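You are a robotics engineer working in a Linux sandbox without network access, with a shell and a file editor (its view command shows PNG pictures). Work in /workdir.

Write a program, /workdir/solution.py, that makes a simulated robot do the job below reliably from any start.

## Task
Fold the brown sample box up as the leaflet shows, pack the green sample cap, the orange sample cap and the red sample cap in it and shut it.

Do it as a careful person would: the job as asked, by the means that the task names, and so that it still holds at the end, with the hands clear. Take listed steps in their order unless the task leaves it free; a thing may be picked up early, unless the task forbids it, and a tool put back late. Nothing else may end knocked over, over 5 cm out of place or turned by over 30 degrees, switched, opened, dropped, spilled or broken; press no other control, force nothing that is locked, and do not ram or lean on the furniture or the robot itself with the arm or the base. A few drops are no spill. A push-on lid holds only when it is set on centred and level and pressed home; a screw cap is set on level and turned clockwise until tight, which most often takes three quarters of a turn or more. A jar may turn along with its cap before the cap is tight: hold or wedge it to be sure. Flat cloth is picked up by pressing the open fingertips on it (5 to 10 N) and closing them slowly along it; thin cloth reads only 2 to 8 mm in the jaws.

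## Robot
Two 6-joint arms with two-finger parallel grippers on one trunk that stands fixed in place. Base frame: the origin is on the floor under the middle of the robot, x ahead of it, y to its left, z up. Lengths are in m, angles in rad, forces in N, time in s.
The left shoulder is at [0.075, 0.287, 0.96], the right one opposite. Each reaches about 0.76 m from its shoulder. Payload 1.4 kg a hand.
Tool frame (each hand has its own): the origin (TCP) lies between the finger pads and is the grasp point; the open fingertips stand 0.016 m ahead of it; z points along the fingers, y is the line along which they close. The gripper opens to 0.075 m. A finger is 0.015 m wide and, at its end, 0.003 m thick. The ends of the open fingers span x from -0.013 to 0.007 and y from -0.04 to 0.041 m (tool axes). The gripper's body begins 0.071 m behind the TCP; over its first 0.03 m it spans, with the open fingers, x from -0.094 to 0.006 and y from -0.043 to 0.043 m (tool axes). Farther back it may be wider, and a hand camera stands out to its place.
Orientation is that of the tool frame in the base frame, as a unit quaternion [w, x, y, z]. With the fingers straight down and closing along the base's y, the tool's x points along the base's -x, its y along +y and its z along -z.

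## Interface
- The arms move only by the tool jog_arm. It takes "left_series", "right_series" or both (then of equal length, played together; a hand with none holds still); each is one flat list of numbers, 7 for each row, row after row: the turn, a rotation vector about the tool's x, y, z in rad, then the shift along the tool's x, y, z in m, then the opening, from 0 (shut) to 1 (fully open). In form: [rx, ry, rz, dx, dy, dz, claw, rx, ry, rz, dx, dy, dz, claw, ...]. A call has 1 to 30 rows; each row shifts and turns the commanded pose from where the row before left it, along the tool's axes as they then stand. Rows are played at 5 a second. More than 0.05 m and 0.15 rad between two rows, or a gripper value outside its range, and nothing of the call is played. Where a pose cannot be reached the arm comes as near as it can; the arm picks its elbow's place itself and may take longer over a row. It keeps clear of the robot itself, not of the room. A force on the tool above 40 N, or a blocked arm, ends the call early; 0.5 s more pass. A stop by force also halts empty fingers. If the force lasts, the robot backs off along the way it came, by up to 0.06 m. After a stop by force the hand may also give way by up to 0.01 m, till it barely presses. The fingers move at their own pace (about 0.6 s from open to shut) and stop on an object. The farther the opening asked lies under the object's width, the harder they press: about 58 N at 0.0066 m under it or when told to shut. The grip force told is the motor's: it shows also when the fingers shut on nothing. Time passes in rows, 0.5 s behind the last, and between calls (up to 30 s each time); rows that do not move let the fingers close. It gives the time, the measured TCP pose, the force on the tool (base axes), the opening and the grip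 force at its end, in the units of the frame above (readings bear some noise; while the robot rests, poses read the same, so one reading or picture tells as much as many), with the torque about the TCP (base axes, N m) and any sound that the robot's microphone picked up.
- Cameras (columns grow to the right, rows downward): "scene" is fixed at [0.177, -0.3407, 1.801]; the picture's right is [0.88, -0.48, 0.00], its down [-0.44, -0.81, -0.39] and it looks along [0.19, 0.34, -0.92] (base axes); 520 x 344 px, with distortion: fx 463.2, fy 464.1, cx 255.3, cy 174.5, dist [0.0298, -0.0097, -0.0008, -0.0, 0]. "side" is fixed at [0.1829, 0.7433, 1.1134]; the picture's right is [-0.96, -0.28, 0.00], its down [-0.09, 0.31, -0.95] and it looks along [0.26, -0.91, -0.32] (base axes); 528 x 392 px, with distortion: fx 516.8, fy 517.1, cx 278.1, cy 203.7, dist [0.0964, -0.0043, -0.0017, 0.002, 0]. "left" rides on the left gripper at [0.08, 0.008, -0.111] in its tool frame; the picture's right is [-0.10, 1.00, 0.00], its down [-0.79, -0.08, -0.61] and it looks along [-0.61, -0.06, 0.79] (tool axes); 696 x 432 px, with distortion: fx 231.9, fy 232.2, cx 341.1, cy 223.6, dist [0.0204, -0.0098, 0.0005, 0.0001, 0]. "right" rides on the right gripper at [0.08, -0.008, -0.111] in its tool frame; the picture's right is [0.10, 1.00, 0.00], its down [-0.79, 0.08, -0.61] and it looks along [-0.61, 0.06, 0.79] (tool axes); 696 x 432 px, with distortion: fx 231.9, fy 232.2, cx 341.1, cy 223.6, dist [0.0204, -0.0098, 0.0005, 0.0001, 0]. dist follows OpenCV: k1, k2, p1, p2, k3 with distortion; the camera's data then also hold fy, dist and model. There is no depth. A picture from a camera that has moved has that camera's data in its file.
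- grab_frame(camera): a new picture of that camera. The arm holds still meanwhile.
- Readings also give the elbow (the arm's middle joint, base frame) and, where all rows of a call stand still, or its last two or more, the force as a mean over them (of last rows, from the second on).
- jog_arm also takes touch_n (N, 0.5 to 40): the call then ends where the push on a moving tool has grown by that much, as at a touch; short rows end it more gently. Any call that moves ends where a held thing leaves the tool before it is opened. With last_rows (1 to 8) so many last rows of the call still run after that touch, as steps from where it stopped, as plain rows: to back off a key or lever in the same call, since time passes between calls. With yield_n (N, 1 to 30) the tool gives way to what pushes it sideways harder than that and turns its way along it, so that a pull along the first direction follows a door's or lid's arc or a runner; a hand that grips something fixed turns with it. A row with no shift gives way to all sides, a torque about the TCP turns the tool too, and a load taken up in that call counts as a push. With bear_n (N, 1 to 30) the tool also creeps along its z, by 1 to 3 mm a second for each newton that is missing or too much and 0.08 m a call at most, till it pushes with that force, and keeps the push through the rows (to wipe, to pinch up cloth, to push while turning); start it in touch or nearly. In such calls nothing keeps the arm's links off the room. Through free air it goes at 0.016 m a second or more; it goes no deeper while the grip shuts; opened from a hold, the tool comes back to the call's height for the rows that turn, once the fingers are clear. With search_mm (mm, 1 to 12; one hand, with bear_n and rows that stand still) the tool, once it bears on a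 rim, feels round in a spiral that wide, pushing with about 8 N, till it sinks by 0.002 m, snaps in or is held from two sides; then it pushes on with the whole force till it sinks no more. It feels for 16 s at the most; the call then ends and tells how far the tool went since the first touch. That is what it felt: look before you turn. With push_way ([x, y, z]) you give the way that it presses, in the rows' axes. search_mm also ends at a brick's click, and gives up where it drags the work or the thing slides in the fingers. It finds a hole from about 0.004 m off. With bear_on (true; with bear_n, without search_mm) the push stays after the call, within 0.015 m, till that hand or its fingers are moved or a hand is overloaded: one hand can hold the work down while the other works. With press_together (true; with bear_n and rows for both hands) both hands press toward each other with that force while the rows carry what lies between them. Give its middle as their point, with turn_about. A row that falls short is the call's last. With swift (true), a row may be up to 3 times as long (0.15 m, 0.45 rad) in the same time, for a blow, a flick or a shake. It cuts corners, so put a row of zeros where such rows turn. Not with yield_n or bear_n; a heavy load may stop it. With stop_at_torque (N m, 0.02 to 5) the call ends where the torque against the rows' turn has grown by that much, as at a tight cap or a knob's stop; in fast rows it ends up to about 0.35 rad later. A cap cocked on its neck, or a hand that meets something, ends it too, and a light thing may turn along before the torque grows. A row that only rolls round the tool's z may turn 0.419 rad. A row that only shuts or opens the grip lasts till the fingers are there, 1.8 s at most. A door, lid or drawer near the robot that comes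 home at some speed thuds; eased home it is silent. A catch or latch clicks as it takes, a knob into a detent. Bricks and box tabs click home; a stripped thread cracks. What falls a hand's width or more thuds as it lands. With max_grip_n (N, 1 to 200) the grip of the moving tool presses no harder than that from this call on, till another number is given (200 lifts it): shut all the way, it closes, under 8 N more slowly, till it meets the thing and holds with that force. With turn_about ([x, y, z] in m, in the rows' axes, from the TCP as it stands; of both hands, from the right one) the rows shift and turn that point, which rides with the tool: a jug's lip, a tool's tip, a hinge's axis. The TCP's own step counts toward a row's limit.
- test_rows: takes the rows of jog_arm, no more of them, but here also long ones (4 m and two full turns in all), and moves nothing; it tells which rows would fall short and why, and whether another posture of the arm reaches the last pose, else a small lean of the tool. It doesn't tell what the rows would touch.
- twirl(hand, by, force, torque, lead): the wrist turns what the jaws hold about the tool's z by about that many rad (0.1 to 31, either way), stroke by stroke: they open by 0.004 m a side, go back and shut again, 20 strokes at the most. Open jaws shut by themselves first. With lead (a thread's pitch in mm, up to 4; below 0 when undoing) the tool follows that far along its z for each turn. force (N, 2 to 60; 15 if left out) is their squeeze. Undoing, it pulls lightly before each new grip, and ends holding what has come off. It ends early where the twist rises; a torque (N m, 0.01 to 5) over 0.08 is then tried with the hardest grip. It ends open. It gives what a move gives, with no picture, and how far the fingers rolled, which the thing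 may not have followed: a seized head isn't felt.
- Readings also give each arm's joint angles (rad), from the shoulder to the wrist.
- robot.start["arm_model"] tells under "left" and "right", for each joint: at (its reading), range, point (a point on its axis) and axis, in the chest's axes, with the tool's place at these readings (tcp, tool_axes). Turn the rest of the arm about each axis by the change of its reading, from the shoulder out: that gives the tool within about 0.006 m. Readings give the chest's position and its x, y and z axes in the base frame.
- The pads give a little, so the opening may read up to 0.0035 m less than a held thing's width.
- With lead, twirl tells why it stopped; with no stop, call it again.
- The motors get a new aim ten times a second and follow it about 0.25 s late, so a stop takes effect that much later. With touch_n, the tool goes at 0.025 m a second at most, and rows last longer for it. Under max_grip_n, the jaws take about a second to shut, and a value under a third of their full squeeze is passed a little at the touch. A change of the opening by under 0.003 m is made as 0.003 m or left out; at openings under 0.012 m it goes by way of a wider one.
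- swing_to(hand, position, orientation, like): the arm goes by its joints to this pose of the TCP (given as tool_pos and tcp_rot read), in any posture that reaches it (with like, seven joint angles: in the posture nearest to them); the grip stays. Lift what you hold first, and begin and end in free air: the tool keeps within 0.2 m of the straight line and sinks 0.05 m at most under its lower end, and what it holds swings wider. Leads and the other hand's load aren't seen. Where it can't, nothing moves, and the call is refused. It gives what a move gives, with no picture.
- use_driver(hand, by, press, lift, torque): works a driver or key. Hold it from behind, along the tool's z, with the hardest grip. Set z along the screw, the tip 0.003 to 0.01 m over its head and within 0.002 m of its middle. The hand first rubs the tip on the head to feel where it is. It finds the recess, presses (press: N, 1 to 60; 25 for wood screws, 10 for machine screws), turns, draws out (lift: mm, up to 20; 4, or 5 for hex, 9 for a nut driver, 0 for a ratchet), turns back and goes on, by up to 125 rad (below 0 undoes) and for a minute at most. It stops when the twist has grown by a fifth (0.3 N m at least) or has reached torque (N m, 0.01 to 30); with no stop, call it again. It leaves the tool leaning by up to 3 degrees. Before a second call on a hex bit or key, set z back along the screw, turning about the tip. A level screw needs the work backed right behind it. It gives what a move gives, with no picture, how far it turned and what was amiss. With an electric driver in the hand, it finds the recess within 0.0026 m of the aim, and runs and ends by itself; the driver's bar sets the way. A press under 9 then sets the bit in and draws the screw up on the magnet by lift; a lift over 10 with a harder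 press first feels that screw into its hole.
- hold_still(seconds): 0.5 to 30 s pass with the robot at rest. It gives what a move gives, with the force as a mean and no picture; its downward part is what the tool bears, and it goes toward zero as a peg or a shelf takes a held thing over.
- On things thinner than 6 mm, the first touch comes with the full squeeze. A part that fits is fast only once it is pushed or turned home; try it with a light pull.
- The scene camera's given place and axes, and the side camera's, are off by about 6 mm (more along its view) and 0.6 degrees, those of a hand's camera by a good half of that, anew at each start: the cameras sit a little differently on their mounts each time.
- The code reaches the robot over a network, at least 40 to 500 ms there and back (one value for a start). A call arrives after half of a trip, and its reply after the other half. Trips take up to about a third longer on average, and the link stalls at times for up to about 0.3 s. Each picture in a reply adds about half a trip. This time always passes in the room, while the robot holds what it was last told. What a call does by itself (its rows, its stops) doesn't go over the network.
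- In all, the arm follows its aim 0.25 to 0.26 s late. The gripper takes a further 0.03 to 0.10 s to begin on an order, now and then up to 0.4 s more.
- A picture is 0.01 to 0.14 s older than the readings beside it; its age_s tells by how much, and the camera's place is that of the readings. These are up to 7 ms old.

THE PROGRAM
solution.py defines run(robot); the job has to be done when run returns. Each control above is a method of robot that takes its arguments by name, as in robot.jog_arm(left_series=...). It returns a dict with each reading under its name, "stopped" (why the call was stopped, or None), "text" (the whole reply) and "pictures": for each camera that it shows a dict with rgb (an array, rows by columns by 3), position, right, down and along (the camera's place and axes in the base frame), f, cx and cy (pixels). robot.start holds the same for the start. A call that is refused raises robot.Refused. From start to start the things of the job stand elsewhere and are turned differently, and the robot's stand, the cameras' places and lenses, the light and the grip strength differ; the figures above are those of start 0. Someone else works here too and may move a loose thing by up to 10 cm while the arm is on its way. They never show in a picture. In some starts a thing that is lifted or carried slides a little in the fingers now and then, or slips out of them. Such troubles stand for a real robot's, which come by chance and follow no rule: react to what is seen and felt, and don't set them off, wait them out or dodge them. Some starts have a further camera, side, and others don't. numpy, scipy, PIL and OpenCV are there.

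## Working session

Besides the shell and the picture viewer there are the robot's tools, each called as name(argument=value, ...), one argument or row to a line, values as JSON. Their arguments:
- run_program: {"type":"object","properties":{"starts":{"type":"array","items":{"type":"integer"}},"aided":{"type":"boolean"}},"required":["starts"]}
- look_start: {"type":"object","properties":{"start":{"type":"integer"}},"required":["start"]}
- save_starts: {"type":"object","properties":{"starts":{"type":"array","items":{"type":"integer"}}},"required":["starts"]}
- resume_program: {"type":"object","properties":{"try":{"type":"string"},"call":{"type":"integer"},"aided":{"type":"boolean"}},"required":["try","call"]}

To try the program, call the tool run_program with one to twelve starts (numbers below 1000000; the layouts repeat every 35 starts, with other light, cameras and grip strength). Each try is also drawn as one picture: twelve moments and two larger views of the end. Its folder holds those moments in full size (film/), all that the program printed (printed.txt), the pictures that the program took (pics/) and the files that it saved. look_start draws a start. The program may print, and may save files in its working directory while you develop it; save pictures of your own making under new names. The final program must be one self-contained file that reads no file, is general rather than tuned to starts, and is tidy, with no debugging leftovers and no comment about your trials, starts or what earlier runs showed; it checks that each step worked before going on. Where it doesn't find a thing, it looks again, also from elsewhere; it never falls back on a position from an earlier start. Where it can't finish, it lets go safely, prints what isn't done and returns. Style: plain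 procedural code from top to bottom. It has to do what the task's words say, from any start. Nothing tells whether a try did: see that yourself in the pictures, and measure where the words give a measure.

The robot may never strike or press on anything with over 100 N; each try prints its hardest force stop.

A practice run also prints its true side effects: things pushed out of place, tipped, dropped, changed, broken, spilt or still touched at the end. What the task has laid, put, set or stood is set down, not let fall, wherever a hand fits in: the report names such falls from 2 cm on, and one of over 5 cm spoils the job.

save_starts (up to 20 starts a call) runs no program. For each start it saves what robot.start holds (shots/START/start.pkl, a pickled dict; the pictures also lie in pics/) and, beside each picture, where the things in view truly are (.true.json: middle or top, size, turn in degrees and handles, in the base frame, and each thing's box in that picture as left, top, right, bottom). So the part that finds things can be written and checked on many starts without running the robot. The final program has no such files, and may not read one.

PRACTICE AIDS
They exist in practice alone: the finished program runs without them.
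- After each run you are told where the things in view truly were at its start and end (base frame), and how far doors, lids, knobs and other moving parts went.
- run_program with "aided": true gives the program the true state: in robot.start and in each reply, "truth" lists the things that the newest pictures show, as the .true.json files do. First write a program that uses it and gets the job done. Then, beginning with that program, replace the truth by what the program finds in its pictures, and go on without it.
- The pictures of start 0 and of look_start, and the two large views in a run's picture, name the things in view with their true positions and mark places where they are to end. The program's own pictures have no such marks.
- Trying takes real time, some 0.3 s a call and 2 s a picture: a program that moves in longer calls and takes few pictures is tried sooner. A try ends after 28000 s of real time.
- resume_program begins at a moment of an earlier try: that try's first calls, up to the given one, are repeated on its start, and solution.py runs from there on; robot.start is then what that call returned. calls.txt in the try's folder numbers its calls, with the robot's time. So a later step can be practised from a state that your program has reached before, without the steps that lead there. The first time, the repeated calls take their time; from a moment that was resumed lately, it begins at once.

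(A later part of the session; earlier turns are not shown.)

run_program(
  starts=[76,80,83,85,88,91,94,96,100,101,104,90],
  aided=true,
)

```text
start 76: the program ran to its end; ended at 1229 s after 641 calls; force stops 0; side effects: none; picture: runs/068_start76/film.png
truly, at the start (base frame, m): brown sample box middle [0.374, 0.055, 0.741], turned -131.0 degrees; sample cap middle [0.328, 0.314, 0.753], turned -73.0 degrees; brown sample box inside top [0.376, 0.054, 0.743], turned -131.0 degrees; sample cap middle [0.287, -0.224, 0.753], turned 81.0 degrees; sample cap middle [0.381, -0.226, 0.753], turned 127.0 degrees; brown sample box front wall middle [0.308, 0.112, 0.741], turned to -0.0 degrees (shut 90.0, open 0.0); brown sample box wall top middle [0.29, 0.128, 0.741], turned to -0.0 degrees (shut 90.0, open 0.0); brown sample box inner wall middle [0.273, 0.143, 0.741], turned to 0.0 degrees (shut 90.0, open 0.0); brown sample box right back ear middle [0.36, -0.094, 0.741], turned to 0.0 degrees (shut 90.0, open 0.0); brown sample box right side middle [0.294, -0.037, 0.741], turned to 0.0 degrees (shut 90.0, open 0.0); brown sample box left front ear middle [0.387, 0.205, 0.741], turned to -0.0 degrees (shut 90.0, open 0.0); brown sample box right lid wing middle [0.43, -0.143, 0.741], turned to 0.0 degrees (shut 90.0, open 0.0); brown sample box right front ear middle [0.227, 0.021, 0.741], turned to -0.0 degrees (shut 90.0, open 0.0); brown sample box left side middle [0.455, 0.147, 0.741], turned to 0.0 degrees (shut 90.0, open 0.0); brown sample box back wall middle [0.44, -0.002, 0.741], turned to -0.0 degrees (shut 90.0, open 0.0); brown sample box left back ear middle [0.52, 0.09, 0.741], turned to 0.0 degrees (shut 90.0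, open 0.0)
truly, at the end (base frame, m): brown sample box middle [0.367, -0.044, 0.741], turned 8.0 degrees; sample cap middle [0.309, -0.062, 0.756], turned -108.0 degrees; brown sample box inside top [0.367, -0.042, 0.743], turned 8.0 degrees; sample cap middle [0.363, -0.018, 0.756], turned 0.0 degrees; sample cap middle [0.427, -0.043, 0.756], turned 134.0 degrees; brown sample box left front ear middle [0.301, -0.117, 0.762], turned to 89.5 degrees (shut 90.0, open 0.0); brown sample box wall top middle [0.376, -0.107, 0.783], turned to 89.3 degrees (shut 90.0, open 0.0); brown sample box front wall middle [0.376, -0.11, 0.762], turned to 89.3 degrees (shut 90.0, open 0.0); brown sample box inner wall middle [0.375, -0.103, 0.763], turned to 89.7 degrees (shut 90.0, open 0.0); brown sample box lid flap middle [0.375, -0.099, 0.763], turned to 84.9 degrees (shut 90.0, open 0.0); brown sample box left side middle [0.266, -0.058, 0.762], turned to 89.9 degrees (shut 90.0, open 0.0); brown sample box left lid wing middle [0.27, -0.053, 0.766], turned to 89.1 degrees (shut 90.0, open 0.0); brown sample box back wall middle [0.357, 0.023, 0.762], turned to 87.0 degrees (shut 90.0, open 0.0); brown sample box left back ear middle [0.28, 0.008, 0.762], turned to 89.3 degrees (shut 90.0, open 0.0); brown sample box right front ear middle [0.451, -0.096, 0.762], turned to 89.5 degrees (shut 90.0, open 0.0); brown sample box lid middle [0.366, -0.037, 0.781], turned to 94.6 degrees (shut 90.0, open 0.0)
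truly, parts that move: brown sample box front wall turns from 90 (shut) to 0 (open) degrees: -0 at the start, -0.3 to 90.7 on the way, 89.3 at the end; brown sample box wall top turns from 90 (shut) to 0 (open) degrees: -0 at the start, -0 to 98.6 on the way, 89.3 at the end; brown sample box inner wall turns from 90 (shut) to 0 (open) degrees: 0 at the start, -2.3 to 112.2 on the way, 89.7 at the end; brown sample box right back ear turns from 90 (shut) to 0 (open) degrees: 0 at the start, -30.5 to 144.9 on the way, 89.3 at the end; brown sample box right side turns from 90 (shut) to 0 (open) degrees: 0 at the start, -0.1 to 148.7 on the way, 89.6 at the end; brown sample box left front ear turns from 90 (shut) to 0 (open) degrees: -0 at the start, -34.3 to 146.8 on the way, 89.5 at the end; brown sample box right lid wing turns from 90 (shut) to 0 (open) degrees: 0 at the start, -0.1 to 152.1 on the way, 88.9 at the end; brown sample box right front ear turns from 90 (shut) to 0 (open) degrees: -0 at the start, -29.8 to 146.7 on the way, 89.5 at the end
The box is folded, packed and shut.

start 80: the program ran to its end; ended at 1458 s after 686 calls; force stops 1, the hardest at 40 N; side effects: none; picture: runs/068_start80/film.png
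truly, at the start (base frame, m): brown sample box middle [0.442, 0.059, 0.741], turned -65.0 degrees; sample cap middle [0.335, 0.277, 0.753], turned 62.0 degrees; brown sample box inside top [0.443, 0.06, 0.743], turned -65.0 degrees; sample cap middle [0.435, -0.186, 0.753], turned 52.0 degrees; sample cap middle [0.528, -0.191, 0.753], turned -99.0 degrees; brown sample box left front ear middle [0.309, 0.132, 0.741], turned to 0.0 degrees (shut 90.0, open 0.0); brown sample box right front ear middle [0.413, -0.089, 0.741], turned to 0.0 degrees (shut 90.0, open 0.0); brown sample box inner wall middle [0.32, 0.002, 0.741], turned to 0.0 degrees (shut 90.0, open 0.0); brown sample box wall top middle [0.341, 0.012, 0.741], turned to -0.0 degrees (shut 90.0, open 0.0); brown sample box front wall middle [0.363, 0.022, 0.741], turned to -0.0 degrees (shut 90.0, open 0.0); brown sample box left side middle [0.39, 0.17, 0.741], turned to 0.0 degrees (shut 90.0, open 0.0); brown sample box right side middle [0.494, -0.051, 0.741], turned to 0.0 degrees (shut 90.0, open 0.0); brown sample box left back ear middle [0.468, 0.206, 0.741], turned to 0.0 degrees (shut 90.0, open 0.0); brown sample box back wall middle [0.521, 0.096, 0.741], turned to -0.0 degrees (shut 90.0, open 0.0); brown sample box right back ear middle [0.572, -0.014, 0.741], turned to 0.0 degrees (shut 90.0, open 0.0); brown sample box left lid wing middle [0.549, 0.234, 0.741], turned to 0.0 degrees (shut 90.0, open 0.0)
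truly, at the end (base frame, m): brown sample box middle [0.372, 0.002, 0.741], turned 7.0 degrees; sample cap middle [0.314, -0.019, 0.756], turned 45.0 degrees; brown sample box inside top [0.372, 0.004, 0.743], turned 7.0 degrees; sample cap middle [0.37, 0.025, 0.756], turned 57.0 degrees; sample cap middle [0.43, -0.001, 0.756], turned -93.0 degrees; brown sample box left front ear middle [0.305, -0.071, 0.762], turned to 89.5 degrees (shut 90.0, open 0.0); brown sample box left back ear middle [0.286, 0.055, 0.762], turned to 89.3 degrees (shut 90.0, open 0.0); brown sample box back wall middle [0.363, 0.069, 0.762], turned to 87.1 degrees (shut 90.0, open 0.0); brown sample box wall top middle [0.38, -0.061, 0.783], turned to 90.1 degrees (shut 90.0, open 0.0); brown sample box front wall middle [0.381, -0.064, 0.762], turned to 89.3 degrees (shut 90.0, open 0.0); brown sample box inner wall middle [0.38, -0.057, 0.762], turned to 88.9 degrees (shut 90.0, open 0.0); brown sample box lid flap middle [0.379, -0.053, 0.76], turned to 83.4 degrees (shut 90.0, open 0.0); brown sample box right back ear middle [0.441, 0.075, 0.762], turned to 89.3 degrees (shut 90.0, open 0.0); brown sample box lid middle [0.371, 0.009, 0.779], turned to 96.0 degrees (shut 90.0, open 0.0); brown sample box left side middle [0.272, -0.011, 0.762], turned to 90.2 degrees (shut 90.0, open 0.0); brown sample box left lid wing middle [0.275, -0.005, 0.764], turned to 88.9 degrees (shut 90.0, open 0.0)
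truly, parts that move: brown sample box left front ear turns from 90 (shut) to 0 (open) degrees: 0 at the start, -34.1 to 145.2 on the way, 89.5 at the end; brown sample box right front ear turns from 90 (shut) to 0 (open) degrees: 0 at the start, -33 to 146.6 on the way, 89.5 at the end; brown sample box inner wall turns from 90 (shut) to 0 (open) degrees: 0 at the start, -2.4 to 110.7 on the way, 88.9 at the end; brown sample box wall top turns from 90 (shut) to 0 (open) degrees: -0 at the start, -0.1 to 98.6 on the way, 90.1 at the end; brown sample box front wall turns from 90 (shut) to 0 (open) degrees: -0 at the start, -0.4 to 90.8 on the way, 89.3 at the end; brown sample box left side turns from 90 (shut) to 0 (open) degrees: 0 at the start, -0.1 to 149.6 on the way, 90.2 at the end; brown sample box right side turns from 90 (shut) to 0 (open) degrees: 0 at the start, -0.1 to 149.4 on the way, 89.8 at the end; brown sample box left back ear turns from 90 (shut) to 0 (open) degrees: 0 at the start, -34.7 to 144.5 on the way, 89.3 at the end
turn the blank round: a move was cut short (stopped in row 23 (right hand): the force on the tool passed its limit at 40 N (the readings are from after the stop); the commanded pose is now the measured one)
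The box is folded, packed and shut.

start 83: the program ran to its end; ended at 1275 s after 637 calls; force stops 0; side effects: none; picture: runs/068_start83/film.png
truly, at the start (base frame, m): brown sample box middle [0.339, -0.031, 0.741], turned -96.0 degrees; sample cap middle [0.345, 0.28, 0.753], turned 154.0 degrees; brown sample box inside top [0.341, -0.032, 0.743], turned -96.0 degrees; sample cap middle [0.285, -0.318, 0.753], turned -178.0 degrees; sample cap middle [0.402, -0.29, 0.753], turned 168.0 degrees; brown sample box left front ear middle [0.263, 0.099, 0.741], turned to 0.0 degrees (shut 90.0, open 0.0); brown sample box right side middle [0.327, -0.153, 0.741], turned to 0.0 degrees (shut 90.0, open 0.0); brown sample box left side middle [0.352, 0.09, 0.741], turned to 0.0 degrees (shut 90.0, open 0.0); brown sample box front wall middle [0.252, -0.023, 0.741], turned to -0.0 degrees (shut 90.0, open 0.0); brown sample box wall top middle [0.229, -0.02, 0.741], turned to -0.0 degrees (shut 90.0, open 0.0); brown sample box inner wall middle [0.205, -0.018, 0.741], turned to -0.0 degrees (shut 90.0, open 0.0); brown sample box right back ear middle [0.413, -0.161, 0.741], turned to 0.0 degrees (shut 90.0, open 0.0); brown sample box right front ear middle [0.238, -0.144, 0.741], turned to 0.0 degrees (shut 90.0, open 0.0); brown sample box left back ear middle [0.438, 0.081, 0.741], turned to 0.0 degrees (shut 90.0, open 0.0); brown sample box right lid wing middle [0.499, -0.161, 0.741], turned to 0.0 degrees (shut 90.0, open 0.0); brown sample box back wall middle [0.426, -0.04, 0.741], turned to -0.0 degrees (shut 90.0, open 0.0)
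truly, at the end (base frame, m): brown sample box middle [0.357, -0.05, 0.741], turned 5.0 degrees; sample cap middle [0.296, -0.067, 0.756], turned 101.0 degrees; brown sample box inside top [0.357, -0.049, 0.743], turned 5.0 degrees; sample cap middle [0.356, -0.028, 0.756], turned -173.0 degrees; sample cap middle [0.419, -0.058, 0.756], turned 129.0 degrees; brown sample box left front ear middle [0.286, -0.12, 0.762], turned to 89.5 degrees (shut 90.0, open 0.0); brown sample box wall top middle [0.362, -0.114, 0.783], turned to 90.0 degrees (shut 90.0, open 0.0); brown sample box front wall middle [0.362, -0.117, 0.762], turned to 89.3 degrees (shut 90.0, open 0.0); brown sample box inner wall middle [0.362, -0.11, 0.762], turned to 89.1 degrees (shut 90.0, open 0.0); brown sample box lid flap middle [0.361, -0.105, 0.76], turned to 83.4 degrees (shut 90.0, open 0.0); brown sample box left side middle [0.256, -0.058, 0.762], turned to 90.1 degrees (shut 90.0, open 0.0); brown sample box left lid wing middle [0.26, -0.053, 0.764], turned to 89.6 degrees (shut 90.0, open 0.0); brown sample box left back ear middle [0.274, 0.007, 0.762], turned to 89.3 degrees (shut 90.0, open 0.0); brown sample box right front ear middle [0.437, -0.107, 0.762], turned to 89.5 degrees (shut 90.0, open 0.0); brown sample box back wall middle [0.351, 0.017, 0.762], turned to 87.1 degrees (shut 90.0, open 0.0); brown sample box lid middle [0.356, -0.043, 0.779], turned to 96.0 degrees (shut 90.0, open 0.0)
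truly, parts that move: brown sample box left front ear turns from 90 (shut) to 0 (open) degrees: 0 at the start, -30.2 to 145 on the way, 89.5 at the end; brown sample box right side turns from 90 (shut) to 0 (open) degrees: 0 at the start, -0.1 to 148.3 on the way, 89.8 at the end; brown sample box left side turns from 90 (shut) to 0 (open) degrees: 0 at the start, 0 to 148.7 on the way, 90.1 at the end; brown sample box front wall turns from 90 (shut) to 0 (open) degrees: -0 at the start, -0.3 to 90.7 on the way, 89.3 at the end; brown sample box wall top turns from 90 (shut) to 0 (open) degrees: -0 at the start, -0.2 to 98.4 on the way, 90 at the end; brown sample box inner wall turns from 90 (shut) to 0 (open) degrees: -0 at the start, -1.5 to 110.9 on the way, 89.1 at the end; brown sample box right back ear turns from 90 (shut) to 0 (open) degrees: 0 at the start, -29 to 145.6 on the way, 89.3 at the end; brown sample box right front ear turns from 90 (shut) to 0 (open) degrees: 0 at the start, -28.4 to 145.4 on the way, 89.5 at the end
The box is folded, packed and shut.

start 85: the program ran to its end; ended at 1277 s after 637 calls; force stops 1, the hardest at 40 N; side effects: none; picture: runs/068_start85/film.png
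truly, at the start (base frame, m): brown sample box middle [0.521, 0.067, 0.741], turned 75.0 degrees; sample cap middle [0.425, 0.335, 0.753], turned -51.0 degrees; brown sample box inside top [0.52, 0.068, 0.743], turned 75.0 degrees; sample cap middle [0.325, -0.224, 0.753], turned 6.0 degrees; sample cap middle [0.549, -0.189, 0.753], turned 111.0 degrees; brown sample box lid flap middle [0.283, 0.132, 0.741], turned to 0.0 degrees (shut 90.0, open 0.0); brown sample box lid middle [0.358, 0.112, 0.741], turned to -0.0 degrees (shut 90.0, open 0.0); brown sample box right lid wing middle [0.385, 0.221, 0.741], turned to 0.0 degrees (shut 90.0, open 0.0); brown sample box left lid wing middle [0.326, 0.004, 0.741], turned to 0.0 degrees (shut 90.0, open 0.0); brown sample box back wall middle [0.437, 0.09, 0.741], turned to -0.0 degrees (shut 90.0, open 0.0); brown sample box right back ear middle [0.47, 0.208, 0.741], turned to 0.0 degrees (shut 90.0, open 0.0); brown sample box left back ear middle [0.406, -0.027, 0.741], turned to 0.0 degrees (shut 90.0, open 0.0); brown sample box right side middle [0.553, 0.185, 0.741], turned to 0.0 degrees (shut 90.0, open 0.0); brown sample box left side middle [0.489, -0.051, 0.741], turned to 0.0 degrees (shut 90.0, open 0.0); brown sample box front wall middle [0.605, 0.044, 0.741], turned to -0.0 degrees (shut 90.0, open 0.0); brown sample box right front ear middle [0.639, 0.161, 0.741], turned to -0.0 degrees (shut 90.0, open 0.0)
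truly, at the end (base frame, m): brown sample box middle [0.367, -0.046, 0.741], turned 9.0 degrees; sample cap middle [0.31, -0.066, 0.756], turned -43.0 degrees; brown sample box inside top [0.367, -0.045, 0.743], turned 9.0 degrees; sample cap middle [0.36, -0.023, 0.756], turned 15.0 degrees; sample cap middle [0.429, -0.045, 0.756], turned 120.0 degrees; brown sample box left front ear middle [0.303, -0.121, 0.762], turned to 89.5 degrees (shut 90.0, open 0.0); brown sample box wall top middle [0.377, -0.109, 0.782], turned to 92.4 degrees (shut 90.0, open 0.0); brown sample box front wall middle [0.378, -0.112, 0.762], turned to 89.3 degrees (shut 90.0, open 0.0); brown sample box inner wall middle [0.377, -0.105, 0.762], turned to 86.6 degrees (shut 90.0, open 0.0); brown sample box lid flap middle [0.376, -0.101, 0.761], turned to 84.2 degrees (shut 90.0, open 0.0); brown sample box left side middle [0.267, -0.063, 0.762], turned to 90.5 degrees (shut 90.0, open 0.0); brown sample box left lid wing middle [0.27, -0.057, 0.765], turned to 89.1 degrees (shut 90.0, open 0.0); brown sample box right front ear middle [0.452, -0.097, 0.762], turned to 89.5 degrees (shut 90.0, open 0.0); brown sample box lid middle [0.366, -0.039, 0.78], turned to 95.2 degrees (shut 90.0, open 0.0); brown sample box back wall middle [0.356, 0.02, 0.762], turned to 87.1 degrees (shut 90.0, open 0.0); brown sample box left back ear middle [0.28, 0.004, 0.762], turned to 89.3 degrees (shut 90.0, open 0.0)
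truly, parts that move: brown sample box lid flap turns from 90 (shut) to 0 (open) degrees: 0 at the start, -5.1 to 113.8 on the way, 84.2 at the end; brown sample box lid turns from 90 (shut) to 0 (open) degrees: -0 at the start, -2.6 to 95.2 on the way, 95.2 at the end; brown sample box right lid wing turns from 90 (shut) to 0 (open) degrees: 0 at the start, -0.1 to 151.4 on the way, 88.7 at the end; brown sample box left lid wing turns from 90 (shut) to 0 (open) degrees: 0 at the start, -0.6 to 151.4 on the way, 89.1 at the end; brown sample box back wall turns from 90 (shut) to 0 (open) degrees: -0 at the start, -0.6 to 90.7 on the way, 87.1 at the end; brown sample box right back ear turns from 90 (shut) to 0 (open) degrees: 0 at the start, -34 to 146.2 on the way, 89.3 at the end; brown sample box left back ear turns from 90 (shut) to 0 (open) degrees: 0 at the start, -30.9 to 145.4 on the way, 89.3 at the end; brown sample box right side turns from 90 (shut) to 0 (open) degrees: 0 at the start, -0.1 to 149.5 on the way, 89.6 at the end
fold the right back ear: a move was cut short (None)
bring the box into place: a move was cut short (stopped in row 5 (right hand): the force on the tool passed its limit at 40 N (the readings are from after the stop); the commanded pose is now the measured one)
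The box is folded, packed and shut.

start 88: the program ran to its end; ended at 1214 s after 643 calls; force stops 1, the hardest at 40 N; side effects: none; picture: runs/068_start88/film.png
truly, at the start (base frame, m): brown sample box middle [0.483, 0.087, 0.741], turned 140.0 degrees; sample cap middle [0.454, 0.342, 0.753], turned -100.0 degrees; brown sample box inside top [0.482, 0.086, 0.743], turned 140.0 degrees; sample cap middle [0.35, -0.316, 0.753], turned 2.0 degrees; sample cap middle [0.55, -0.151, 0.753], turned -170.0 degrees; brown sample box right side middle [0.389, 0.165, 0.741], turned to 0.0 degrees (shut 90.0, open 0.0); brown sample box right front ear middle [0.446, 0.233, 0.741], turned to 0.0 degrees (shut 90.0, open 0.0); brown sample box right back ear middle [0.334, 0.098, 0.741], turned to 0.0 degrees (shut 90.0, open 0.0); brown sample box lid flap middle [0.326, -0.103, 0.741], turned to 0.0 degrees (shut 90.0, open 0.0); brown sample box right lid wing middle [0.287, 0.026, 0.741], turned to 0.0 degrees (shut 90.0, open 0.0); brown sample box lid middle [0.375, -0.044, 0.741], turned to -0.0 degrees (shut 90.0, open 0.0); brown sample box front wall middle [0.539, 0.154, 0.741], turned to -0.0 degrees (shut 90.0, open 0.0); brown sample box back wall middle [0.428, 0.02, 0.741], turned to -0.0 degrees (shut 90.0, open 0.0); brown sample box wall top middle [0.554, 0.173, 0.741], turned to -0.0 degrees (shut 90.0, open 0.0); brown sample box inner wall middle [0.569, 0.191, 0.741], turned to 0.0 degrees (shut 90.0, open 0.0); brown sample box left lid wing middle [0.46, -0.117, 0.741], turned to 0.0 degrees (shut 90.0, open 0.0)
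truly, at the end (base frame, m): brown sample box middle [0.414, -0.063, 0.741], turned 7.0 degrees; sample cap middle [0.351, -0.086, 0.756], turned -91.0 degrees; brown sample box inside top [0.414, -0.062, 0.743], turned 7.0 degrees; sample cap middle [0.413, -0.037, 0.756], turned 12.0 degrees; sample cap middle [0.472, -0.067, 0.756], turned -164.0 degrees; brown sample box left front ear middle [0.347, -0.135, 0.762], turned to 89.5 degrees (shut 90.0, open 0.0); brown sample box wall top middle [0.422, -0.126, 0.783], turned to 88.7 degrees (shut 90.0, open 0.0); brown sample box front wall middle [0.422, -0.13, 0.762], turned to 89.3 degrees (shut 90.0, open 0.0); brown sample box inner wall middle [0.422, -0.123, 0.763], turned to 90.3 degrees (shut 90.0, open 0.0); brown sample box left side middle [0.314, -0.075, 0.762], turned to 89.9 degrees (shut 90.0, open 0.0); brown sample box lid flap middle [0.421, -0.118, 0.76], turned to 83.5 degrees (shut 90.0, open 0.0); brown sample box left lid wing middle [0.317, -0.07, 0.764], turned to 88.9 degrees (shut 90.0, open 0.0); brown sample box lid middle [0.414, -0.056, 0.779], turned to 96.0 degrees (shut 90.0, open 0.0); brown sample box left back ear middle [0.329, -0.01, 0.762], turned to 89.3 degrees (shut 90.0, open 0.0); brown sample box right front ear middle [0.497, -0.117, 0.762], turned to 89.5 degrees (shut 90.0, open 0.0); brown sample box back wall middle [0.406, 0.004, 0.762], turned to 87.1 degrees (shut 90.0, open 0.0)
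truly, parts that move: brown sample box right side turns from 90 (shut) to 0 (open) degrees: 0 at the start, 0 to 149.2 on the way, 90 at the end; brown sample box right front ear turns from 90 (shut) to 0 (open) degrees: 0 at the start, -32.2 to 144.2 on the way, 89.5 at the end; brown sample box right back ear turns from 90 (shut) to 0 (open) degrees: 0 at the start, -32.9 to 146.1 on the way, 89.3 at the end; brown sample box lid flap turns from 90 (shut) to 0 (open) degrees: 0 at the start, -6.8 to 108.9 on the way, 83.5 at the end; brown sample box right lid wing turns from 90 (shut) to 0 (open) degrees: 0 at the start, -0.5 to 152.9 on the way, 89.2 at the end; brown sample box lid turns from 90 (shut) to 0 (open) degrees: -0 at the start, -1 to 96 on the way, 96 at the end; brown sample box front wall turns from 90 (shut) to 0 (open) degrees: -0 at the start, -0.1 to 91.1 on the way, 89.3 at the end; brown sample box back wall turns from 90 (shut) to 0 (open) degrees: -0 at the start, -1 to 90.7 on the way, 87.1 at the end
lift the left side: a move was cut short (stopped in row 1 (right hand): the force on the tool passed its limit at 40 N (the readings are from after the stop); the commanded pose is now the measured one)
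The box is folded, packed and shut.

start 91: the program ran to its end; ended at 1691 s after 720 calls; force stops 1, the hardest at 40 N; side effects: none; picture: runs/068_start91/film.png
truly, at the start (base frame, m): brown sample box middle [0.331, 0.053, 0.741], turned -77.0 degrees; sample cap middle [0.326, 0.297, 0.753], turned 68.0 degrees; brown sample box inside top [0.333, 0.053, 0.743], turned -77.0 degrees; sample cap middle [0.256, -0.189, 0.753], turned -130.0 degrees; sample cap middle [0.427, -0.221, 0.753], turned 38.0 degrees; brown sample box right front ear middle [0.271, -0.086, 0.741], turned to 0.0 degrees (shut 90.0, open 0.0); brown sample box right side middle [0.358, -0.066, 0.741], turned to 0.0 degrees (shut 90.0, open 0.0); brown sample box right back ear middle [0.442, -0.047, 0.741], turned to 0.0 degrees (shut 90.0, open 0.0); brown sample box front wall middle [0.246, 0.034, 0.741], turned to -0.0 degrees (shut 90.0, open 0.0); brown sample box left front ear middle [0.217, 0.152, 0.741], turned to 0.0 degrees (shut 90.0, open 0.0); brown sample box wall top middle [0.223, 0.028, 0.741], turned to -0.0 degrees (shut 90.0, open 0.0); brown sample box left side middle [0.304, 0.172, 0.741], turned to 0.0 degrees (shut 90.0, open 0.0); brown sample box inner wall middle [0.2, 0.023, 0.741], turned to 0.0 degrees (shut 90.0, open 0.0); brown sample box back wall middle [0.416, 0.072, 0.741], turned to -0.0 degrees (shut 90.0, open 0.0); brown sample box left back ear middle [0.389, 0.191, 0.741], turned to 0.0 degrees (shut 90.0, open 0.0); brown sample box right lid wing middle [0.523, -0.019, 0.741], turned to 0.0 degrees (shut 90.0, open 0.0)
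truly, at the end (base frame, m): brown sample box middle [0.367, -0.116, 0.741], turned 7.0 degrees; sample cap middle [0.308, -0.134, 0.756], turned 43.0 degrees; brown sample box inside top [0.367, -0.114, 0.743], turned 7.0 degrees; sample cap middle [0.366, -0.091, 0.756], turned -121.0 degrees; sample cap middle [0.427, -0.117, 0.756], turned 45.0 degrees; brown sample box left front ear middle [0.3, -0.188, 0.762], turned to 89.5 degrees (shut 90.0, open 0.0); brown sample box wall top middle [0.375, -0.179, 0.783], turned to 88.6 degrees (shut 90.0, open 0.0); brown sample box front wall middle [0.375, -0.182, 0.762], turned to 89.3 degrees (shut 90.0, open 0.0); brown sample box inner wall middle [0.374, -0.175, 0.763], turned to 90.4 degrees (shut 90.0, open 0.0); brown sample box lid flap middle [0.374, -0.17, 0.761], turned to 84.0 degrees (shut 90.0, open 0.0); brown sample box left side middle [0.266, -0.128, 0.762], turned to 90.4 degrees (shut 90.0, open 0.0); brown sample box left lid wing middle [0.27, -0.123, 0.764], turned to 89.5 degrees (shut 90.0, open 0.0); brown sample box lid middle [0.366, -0.109, 0.78], turned to 95.5 degrees (shut 90.0, open 0.0); brown sample box right front ear middle [0.45, -0.169, 0.762], turned to 89.5 degrees (shut 90.0, open 0.0); brown sample box left back ear middle [0.282, -0.062, 0.762], turned to 89.3 degrees (shut 90.0, open 0.0); brown sample box back wall middle [0.359, -0.049, 0.762], turned to 87.1 degrees (shut 90.0, open 0.0)
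truly, parts that move: brown sample box right front ear turns from 90 (shut) to 0 (open) degrees: 0 at the start, -30 to 145.3 on the way, 89.5 at the end; brown sample box right side turns from 90 (shut) to 0 (open) degrees: 0 at the start, 0 to 148.7 on the way, 89.7 at the end; brown sample box right back ear turns from 90 (shut) to 0 (open) degrees: 0 at the start, -30.7 to 145.5 on the way, 89.3 at the end; brown sample box front wall turns from 90 (shut) to 0 (open) degrees: -0 at the start, -0.2 to 90.7 on the way, 89.3 at the end; brown sample box left front ear turns from 90 (shut) to 0 (open) degrees: 0 at the start, -29.6 to 146.2 on the way, 89.5 at the end; brown sample box wall top turns from 90 (shut) to 0 (open) degrees: -0 at the start, -0.2 to 98.6 on the way, 88.6 at the end; brown sample box left side turns from 90 (shut) to 0 (open) degrees: 0 at the start, 0 to 148.6 on the way, 90.4 at the end; brown sample box inner wall turns from 90 (shut) to 0 (open) degrees: 0 at the start, -1.5 to 109.2 on the way, 90.4 at the end
fold the right wing: a move was cut short (None)
bring the box into place: the right hand isn't holding the card
fold the flap: a move was cut short (stopped in row 10 (right hand): the force on the tool passed its limit at 40 N (the readings are from after the stop); the commanded pose is now the measured one)
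The box is folded, packed and shut.

start 94: the program ran to its end; ended at 1253 s after 639 calls; force stops 0; side effects: none; picture: runs/068_start94/film.png
truly, at the start (base frame, m): brown sample box middle [0.453, -0.036, 0.741], turned -98.0 degrees; sample cap middle [0.407, 0.206, 0.753], turned 170.0 degrees; brown sample box inside top [0.455, -0.036, 0.743], turned -98.0 degrees; sample cap middle [0.648, -0.278, 0.753], turned -101.0 degrees; sample cap middle [0.553, -0.309, 0.753], turned 117.0 degrees; brown sample box right front ear middle [0.348, -0.145, 0.741], turned to 0.0 degrees (shut 90.0, open 0.0); brown sample box right side middle [0.436, -0.157, 0.741], turned to 0.0 degrees (shut 90.0, open 0.0); brown sample box inner wall middle [0.32, -0.018, 0.741], turned to 0.0 degrees (shut 90.0, open 0.0); brown sample box wall top middle [0.343, -0.021, 0.741], turned to -0.0 degrees (shut 90.0, open 0.0); brown sample box left front ear middle [0.381, 0.097, 0.741], turned to 0.0 degrees (shut 90.0, open 0.0); brown sample box front wall middle [0.366, -0.024, 0.741], turned to -0.0 degrees (shut 90.0, open 0.0); brown sample box right back ear middle [0.522, -0.169, 0.741], turned to 0.0 degrees (shut 90.0, open 0.0); brown sample box left side middle [0.469, 0.085, 0.741], turned to 0.0 degrees (shut 90.0, open 0.0); brown sample box right lid wing middle [0.608, -0.17, 0.741], turned to 0.0 degrees (shut 90.0, open 0.0); brown sample box back wall middle [0.539, -0.048, 0.741], turned to -0.0 degrees (shut 90.0, open 0.0); brown sample box left back ear middle [0.555, 0.073, 0.741], turned to 0.0 degrees (shut 90.0, open 0.0)
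truly, at the end (base frame, m): brown sample box middle [0.414, -0.061, 0.741], turned 6.0 degrees; sample cap middle [0.354, -0.08, 0.756], turned 176.0 degrees; brown sample box inside top [0.414, -0.06, 0.743], turned 6.0 degrees; sample cap middle [0.414, -0.039, 0.756], turned -92.0 degrees; sample cap middle [0.474, -0.064, 0.756], turned 123.0 degrees; brown sample box left front ear middle [0.346, -0.132, 0.762], turned to 89.5 degrees (shut 90.0, open 0.0); brown sample box wall top middle [0.421, -0.124, 0.783], turned to 90.3 degrees (shut 90.0, open 0.0); brown sample box front wall middle [0.421, -0.128, 0.762], turned to 89.3 degrees (shut 90.0, open 0.0); brown sample box inner wall middle [0.421, -0.121, 0.762], turned to 88.7 degrees (shut 90.0, open 0.0); brown sample box left side middle [0.313, -0.072, 0.762], turned to 90.1 degrees (shut 90.0, open 0.0); brown sample box lid flap middle [0.42, -0.116, 0.76], turned to 83.5 degrees (shut 90.0, open 0.0); brown sample box left lid wing middle [0.317, -0.066, 0.764], turned to 89.5 degrees (shut 90.0, open 0.0); brown sample box left back ear middle [0.33, -0.006, 0.762], turned to 89.3 degrees (shut 90.0, open 0.0); brown sample box lid middle [0.414, -0.054, 0.779], turned to 95.9 degrees (shut 90.0, open 0.0); brown sample box right front ear middle [0.496, -0.116, 0.762], turned to 89.5 degrees (shut 90.0, open 0.0); brown sample box back wall middle [0.407, 0.006, 0.762], turned to 87.1 degrees (shut 90.0, open 0.0)
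truly, parts that move: brown sample box right front ear turns from 90 (shut) to 0 (open) degrees: 0 at the start, -28.6 to 146.1 on the way, 89.5 at the end; brown sample box right side turns from 90 (shut) to 0 (open) degrees: 0 at the start, -0.1 to 148.4 on the way, 89.8 at the end; brown sample box inner wall turns from 90 (shut) to 0 (open) degrees: 0 at the start, -2.4 to 107.4 on the way, 88.7 at the end; brown sample box wall top turns from 90 (shut) to 0 (open) degrees: -0 at the start, -0.1 to 98.6 on the way, 90.3 at the end; brown sample box left front ear turns from 90 (shut) to 0 (open) degrees: 0 at the start, -32.4 to 145.3 on the way, 89.5 at the end; brown sample box front wall turns from 90 (shut) to 0 (open) degrees: -0 at the start, -0.1 to 90.7 on the way, 89.3 at the end; brown sample box right back ear turns from 90 (shut) to 0 (open) degrees: 0 at the start, -29.2 to 145.4 on the way, 89.3 at the end; brown sample box left side turns from 90 (shut) to 0 (open) degrees: 0 at the start, 0 to 149.2 on the way, 90.1 at the end
The box is folded, packed and shut.

start 96: the program ran to its end; ended at 1299 s after 688 calls; force stops 0; side effects: none; picture: runs/068_start96/film.png
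truly, at the start (base frame, m): brown sample box middle [0.448, 0.017, 0.741], turned -108.0 degrees; sample cap middle [0.422, 0.241, 0.753], turned 173.0 degrees; brown sample box inside top [0.449, 0.016, 0.743], turned -108.0 degrees; sample cap middle [0.465, -0.354, 0.753], turned -158.0 degrees; sample cap middle [0.461, -0.184, 0.753], turned 72.0 degrees; brown sample box inner wall middle [0.32, 0.059, 0.741], turned to 0.0 degrees (shut 90.0, open 0.0); brown sample box right side middle [0.41, -0.099, 0.741], turned to 0.0 degrees (shut 90.0, open 0.0); brown sample box right front ear middle [0.325, -0.071, 0.741], turned to 0.0 degrees (shut 90.0, open 0.0); brown sample box wall top middle [0.342, 0.051, 0.741], turned to -0.0 degrees (shut 90.0, open 0.0); brown sample box front wall middle [0.365, 0.044, 0.741], turned to -0.0 degrees (shut 90.0, open 0.0); brown sample box left front ear middle [0.401, 0.16, 0.741], turned to 0.0 degrees (shut 90.0, open 0.0); brown sample box right back ear middle [0.492, -0.126, 0.741], turned to 0.0 degrees (shut 90.0, open 0.0); brown sample box left side middle [0.486, 0.133, 0.741], turned to 0.0 degrees (shut 90.0, open 0.0); brown sample box right lid wing middle [0.576, -0.143, 0.741], turned to 0.0 degrees (shut 90.0, open 0.0); brown sample box back wall middle [0.531, -0.01, 0.741], turned to -0.0 degrees (shut 90.0, open 0.0); brown sample box left back ear middle [0.568, 0.106, 0.741], turned to 0.0 degrees (shut 90.0, open 0.0)
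truly, at the end (base frame, m): brown sample box middle [0.372, -0.063, 0.741], turned 5.0 degrees; sample cap middle [0.315, -0.079, 0.756], turned 178.0 degrees; brown sample box inside top [0.372, -0.062, 0.743], turned 5.0 degrees; sample cap middle [0.371, -0.035, 0.756], turned -166.0 degrees; sample cap middle [0.43, -0.069, 0.756], turned 79.0 degrees; brown sample box left front ear middle [0.303, -0.133, 0.762], turned to 89.5 degrees (shut 90.0, open 0.0); brown sample box wall top middle [0.378, -0.127, 0.782], turned to 93.5 degrees (shut 90.0, open 0.0); brown sample box front wall middle [0.379, -0.13, 0.762], turned to 89.3 degrees (shut 90.0, open 0.0); brown sample box inner wall middle [0.378, -0.123, 0.762], turned to 85.5 degrees (shut 90.0, open 0.0); brown sample box lid flap middle [0.377, -0.118, 0.76], turned to 83.4 degrees (shut 90.0, open 0.0); brown sample box left side middle [0.271, -0.073, 0.762], turned to 89.8 degrees (shut 90.0, open 0.0); brown sample box left lid wing middle [0.275, -0.067, 0.764], turned to 88.8 degrees (shut 90.0, open 0.0); brown sample box right front ear middle [0.454, -0.12, 0.762], turned to 89.5 degrees (shut 90.0, open 0.0); brown sample box lid middle [0.372, -0.056, 0.779], turned to 96.0 degrees (shut 90.0, open 0.0); brown sample box left back ear middle [0.289, -0.007, 0.762], turned to 89.3 degrees (shut 90.0, open 0.0); brown sample box back wall middle [0.366, 0.004, 0.762], turned to 87.1 degrees (shut 90.0, open 0.0)
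truly, parts that move: brown sample box inner wall turns from 90 (shut) to 0 (open) degrees: 0 at the start, -2.5 to 101.4 on the way, 85.5 at the end; brown sample box right side turns from 90 (shut) to 0 (open) degrees: 0 at the start, -0.1 to 149 on the way, 89.8 at the end; brown sample box right front ear turns from 90 (shut) to 0 (open) degrees: 0 at the start, -31.3 to 145.7 on the way, 89.5 at the end; brown sample box wall top turns from 90 (shut) to 0 (open) degrees: -0 at the start, -0 to 98.5 on the way, 93.5 at the end; brown sample box front wall turns from 90 (shut) to 0 (open) degrees: -0 at the start, -0.1 to 90.7 on the way, 89.3 at the end; brown sample box left front ear turns from 90 (shut) to 0 (open) degrees: 0 at the start, -28.7 to 147 on the way, 89.5 at the end; brown sample box right back ear turns from 90 (shut) to 0 (open) degrees: 0 at the start, -32 to 146 on the way, 89.3 at the end; brown sample box left side turns from 90 (shut) to 0 (open) degrees: 0 at the start, 0 to 148.4 on the way, 89.8 at the end
fold the left back ear: a move was cut short (None)
The box is folded, packed and shut.

start 100: the program ran to its end; ended at 1262 s after 597 calls; force stops 0; side effects: none; picture: runs/068_start100/film.png
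truly, at the start (base frame, m): brown sample box middle [0.322, 0.047, 0.741], turned -105.0 degrees; sample cap middle [0.413, 0.283, 0.753], turned -9.0 degrees; brown sample box inside top [0.324, 0.046, 0.743], turned -105.0 degrees; sample cap middle [0.339, -0.187, 0.753], turned 157.0 degrees; sample cap middle [0.562, -0.208, 0.753], turned 151.0 degrees; brown sample box left side middle [0.355, 0.164, 0.741], turned to 0.0 degrees (shut 90.0, open 0.0); brown sample box left front ear middle [0.269, 0.188, 0.741], turned to 0.0 degrees (shut 90.0, open 0.0); brown sample box front wall middle [0.238, 0.07, 0.741], turned to -0.0 degrees (shut 90.0, open 0.0); brown sample box wall top middle [0.215, 0.076, 0.741], turned to -0.0 degrees (shut 90.0, open 0.0); brown sample box right side middle [0.29, -0.071, 0.741], turned to 0.0 degrees (shut 90.0, open 0.0); brown sample box right back ear middle [0.373, -0.094, 0.741], turned to 0.0 degrees (shut 90.0, open 0.0); brown sample box inner wall middle [0.193, 0.082, 0.741], turned to -0.0 degrees (shut 90.0, open 0.0); brown sample box left back ear middle [0.438, 0.141, 0.741], turned to 0.0 degrees (shut 90.0, open 0.0); brown sample box back wall middle [0.406, 0.023, 0.741], turned to -0.0 degrees (shut 90.0, open 0.0); brown sample box right front ear middle [0.204, -0.047, 0.741], turned to -0.0 degrees (shut 90.0, open 0.0); brown sample box right lid wing middle [0.458, -0.107, 0.741], turned to 0.0 degrees (shut 90.0, open 0.0)
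truly, at the end (base frame, m): brown sample box middle [0.372, -0.004, 0.741], turned 8.0 degrees; sample cap middle [0.316, -0.024, 0.756], turned -59.0 degrees; brown sample box inside top [0.372, -0.003, 0.743], turned 8.0 degrees; sample cap middle [0.37, 0.022, 0.756], turned 150.0 degrees; sample cap middle [0.428, -0.005, 0.756], turned 161.0 degrees; brown sample box left front ear middle [0.306, -0.078, 0.762], turned to 89.5 degrees (shut 90.0, open 0.0); brown sample box left back ear middle [0.285, 0.047, 0.762], turned to 89.3 degrees (shut 90.0, open 0.0); brown sample box back wall middle [0.362, 0.063, 0.762], turned to 87.1 degrees (shut 90.0, open 0.0); brown sample box wall top middle [0.381, -0.067, 0.783], turned to 86.8 degrees (shut 90.0, open 0.0); brown sample box front wall middle [0.382, -0.07, 0.762], turned to 89.3 degrees (shut 90.0, open 0.0); brown sample box inner wall middle [0.381, -0.063, 0.763], turned to 92.4 degrees (shut 90.0, open 0.0); brown sample box right back ear middle [0.44, 0.07, 0.762], turned to 89.3 degrees (shut 90.0, open 0.0); brown sample box lid flap middle [0.38, -0.059, 0.76], turned to 83.3 degrees (shut 90.0, open 0.0); brown sample box lid middle [0.371, 0.003, 0.779], turned to 95.9 degrees (shut 90.0, open 0.0); brown sample box left side middle [0.271, -0.019, 0.762], turned to 90.1 degrees (shut 90.0, open 0.0); brown sample box left lid wing middle [0.275, -0.013, 0.764], turned to 89.8 degrees (shut 90.0, open 0.0)
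truly, parts that move: brown sample box left side turns from 90 (shut) to 0 (open) degrees: 0 at the start, -0.1 to 148.5 on the way, 90.1 at the end; brown sample box left front ear turns from 90 (shut) to 0 (open) degrees: 0 at the start, -29.1 to 145.5 on the way, 89.5 at the end; brown sample box front wall turns from 90 (shut) to 0 (open) degrees: -0 at the start, -0.1 to 90.6 on the way, 89.3 at the end; brown sample box wall top turns from 90 (shut) to 0 (open) degrees: -0 at the start, -0.1 to 98.6 on the way, 86.8 at the end; brown sample box right side turns from 90 (shut) to 0 (open) degrees: 0 at the start, 0 to 148.1 on the way, 89.7 at the end; brown sample box right back ear turns from 90 (shut) to 0 (open) degrees: 0 at the start, -28.2 to 145.3 on the way, 89.3 at the end; brown sample box inner wall turns from 90 (shut) to 0 (open) degrees: -0 at the start, -2.1 to 111.7 on the way, 92.4 at the end; brown sample box left back ear turns from 90 (shut) to 0 (open) degrees: 0 at the start, -29.8 to 146.9 on the way, 89.3 at the end
The box is folded, packed and shut.

start 101: the program ran to its end; ended at 1543 s after 778 calls; force stops 1, the hardest at 40 N; side effects: none; picture: runs/068_start101/film.png
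truly, at the start (base frame, m): brown sample box middle [0.487, -0.001, 0.741], turned -58.0 degrees; sample cap middle [0.406, 0.225, 0.753], turned -6.0 degrees; brown sample box inside top [0.488, -0.001, 0.743], turned -58.0 degrees; sample cap middle [0.508, -0.26, 0.753], turned 133.0 degrees; sample cap middle [0.407, -0.248, 0.753], turned -71.0 degrees; brown sample box left front ear middle [0.347, 0.056, 0.741], turned to 0.0 degrees (shut 90.0, open 0.0); brown sample box left side middle [0.423, 0.103, 0.741], turned to 0.0 degrees (shut 90.0, open 0.0); brown sample box front wall middle [0.412, -0.047, 0.741], turned to -0.0 degrees (shut 90.0, open 0.0); brown sample box wall top middle [0.392, -0.06, 0.741], turned to -0.0 degrees (shut 90.0, open 0.0); brown sample box inner wall middle [0.372, -0.072, 0.741], turned to 0.0 degrees (shut 90.0, open 0.0); brown sample box left back ear middle [0.497, 0.148, 0.741], turned to 0.0 degrees (shut 90.0, open 0.0); brown sample box right front ear middle [0.475, -0.152, 0.741], turned to 0.0 degrees (shut 90.0, open 0.0); brown sample box back wall middle [0.561, 0.044, 0.741], turned to -0.0 degrees (shut 90.0, open 0.0); brown sample box left lid wing middle [0.574, 0.184, 0.741], turned to 0.0 degrees (shut 90.0, open 0.0); brown sample box right side middle [0.551, -0.106, 0.741], turned to 0.0 degrees (shut 90.0, open 0.0); brown sample box lid middle [0.631, 0.087, 0.741], turned to -0.0 degrees (shut 90.0, open 0.0)
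truly, at the end (base frame, m): brown sample box middle [0.426, -0.049, 0.741], turned 20.0 degrees; sample cap middle [0.379, -0.087, 0.756], turned 12.0 degrees; brown sample box inside top [0.426, -0.047, 0.743], turned 20.0 degrees; sample cap middle [0.416, -0.026, 0.756], turned 149.0 degrees; sample cap middle [0.482, -0.044, 0.756], turned -53.0 degrees; brown sample box lid flap middle [0.379, 0.081, 0.876], turned to 62.8 degrees (shut 90.0, open 0.0); brown sample box lid middle [0.382, 0.071, 0.807], turned to 59.8 degrees (shut 90.0, open 0.0); brown sample box left front ear middle [0.377, -0.134, 0.761], turned to 89.5 degrees (shut 90.0, open 0.0); brown sample box right lid wing middle [0.478, 0.092, 0.814], turned to 90.9 degrees (shut 90.0, open 0.0); brown sample box wall top middle [0.448, -0.109, 0.783], turned to 87.0 degrees (shut 90.0, open 0.0); brown sample box left lid wing middle [0.293, 0.025, 0.814], turned to 80.7 degrees (shut 90.0, open 0.0); brown sample box left side middle [0.331, -0.084, 0.762], turned to 91.1 degrees (shut 90.0, open 0.0); brown sample box front wall middle [0.449, -0.112, 0.762], turned to 89.3 degrees (shut 90.0, open 0.0); brown sample box inner wall middle [0.447, -0.105, 0.763], turned to 92.0 degrees (shut 90.0, open 0.0); brown sample box left back ear middle [0.333, -0.021, 0.761], turned to 101.4 degrees (shut 90.0, open 0.0); brown sample box back wall middle [0.396, 0.033, 0.745], turned to 10.2 degrees (shut 90.0, open 0.0)
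truly, parts that move: brown sample box left front ear turns from 90 (shut) to 0 (open) degrees: 0 at the start, -35.7 to 145.5 on the way, 89.5 at the end; brown sample box left side turns from 90 (shut) to 0 (open) degrees: 0 at the start, -0.1 to 150 on the way, 91.1 at the end; brown sample box front wall turns from 90 (shut) to 0 (open) degrees: -0 at the start, -0.1 to 90.7 on the way, 89.3 at the end; brown sample box wall top turns from 90 (shut) to 0 (open) degrees: -0 at the start, -0.1 to 98.5 on the way, 87 at the end; brown sample box inner wall turns from 90 (shut) to 0 (open) degrees: 0 at the start, -1.7 to 110 on the way, 92 at the end; brown sample box left back ear turns from 90 (shut) to 0 (open) degrees: 0 at the start, -36.3 to 172 on the way, 101.4 at the end; brown sample box right front ear turns from 90 (shut) to 0 (open) degrees: 0 at the start, -32.6 to 144.5 on the way, 89.5 at the end; brown sample box back wall turns from 90 (shut) to 0 (open) degrees: -0 at the start, -0.3 to 90.7 on the way, 10.2 at the end
turn the blank round: a move was cut short (stopped in row 17 (right hand): the force on the tool passed its limit at 40 N (the readings are from after the stop); the commanded pose is now the measured one)
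shut the lid: the flap doesn't get past the front wall
shut the lid: the flap doesn't get past the front wall
bring the box into place: the right hand isn't holding the card
shut the lid: the box can't be made out in the pictures
shut the lid: the box can't be made out in the pictures
Stopped: couldn't shut the lid. Not done: shutting the lid.

start 104: the program ran to its end; ended at 1240 s after 631 calls; force stops 0; side effects: none; picture: runs/068_start104/film.png
truly, at the start (base frame, m): brown sample box middle [0.475, 0.025, 0.741], turned -70.0 degrees; sample cap middle [0.518, 0.291, 0.753], turned -105.0 degrees; brown sample box inside top [0.476, 0.025, 0.743], turned -70.0 degrees; sample cap middle [0.545, -0.235, 0.753], turned -144.0 degrees; sample cap middle [0.44, -0.299, 0.753], turned 26.0 degrees; brown sample box left front ear middle [0.349, 0.109, 0.741], turned to -0.0 degrees (shut 90.0, open 0.0); brown sample box left side middle [0.433, 0.14, 0.741], turned to 0.0 degrees (shut 90.0, open 0.0); brown sample box wall top middle [0.37, -0.013, 0.741], turned to -0.0 degrees (shut 90.0, open 0.0); brown sample box inner wall middle [0.348, -0.021, 0.741], turned to 0.0 degrees (shut 90.0, open 0.0); brown sample box front wall middle [0.393, -0.005, 0.741], turned to -0.0 degrees (shut 90.0, open 0.0); brown sample box left back ear middle [0.514, 0.169, 0.741], turned to 0.0 degrees (shut 90.0, open 0.0); brown sample box back wall middle [0.557, 0.055, 0.741], turned to -0.0 degrees (shut 90.0, open 0.0); brown sample box right front ear middle [0.433, -0.12, 0.741], turned to -0.0 degrees (shut 90.0, open 0.0); brown sample box right side middle [0.517, -0.09, 0.741], turned to 0.0 degrees (shut 90.0, open 0.0);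 brown sample box left lid wing middle [0.598, 0.189, 0.741], turned to 0.0 degrees (shut 90.0, open 0.0); brown sample box lid middle [0.634, 0.083, 0.741], turned to -0.0 degrees (shut 90.0, open 0.0)
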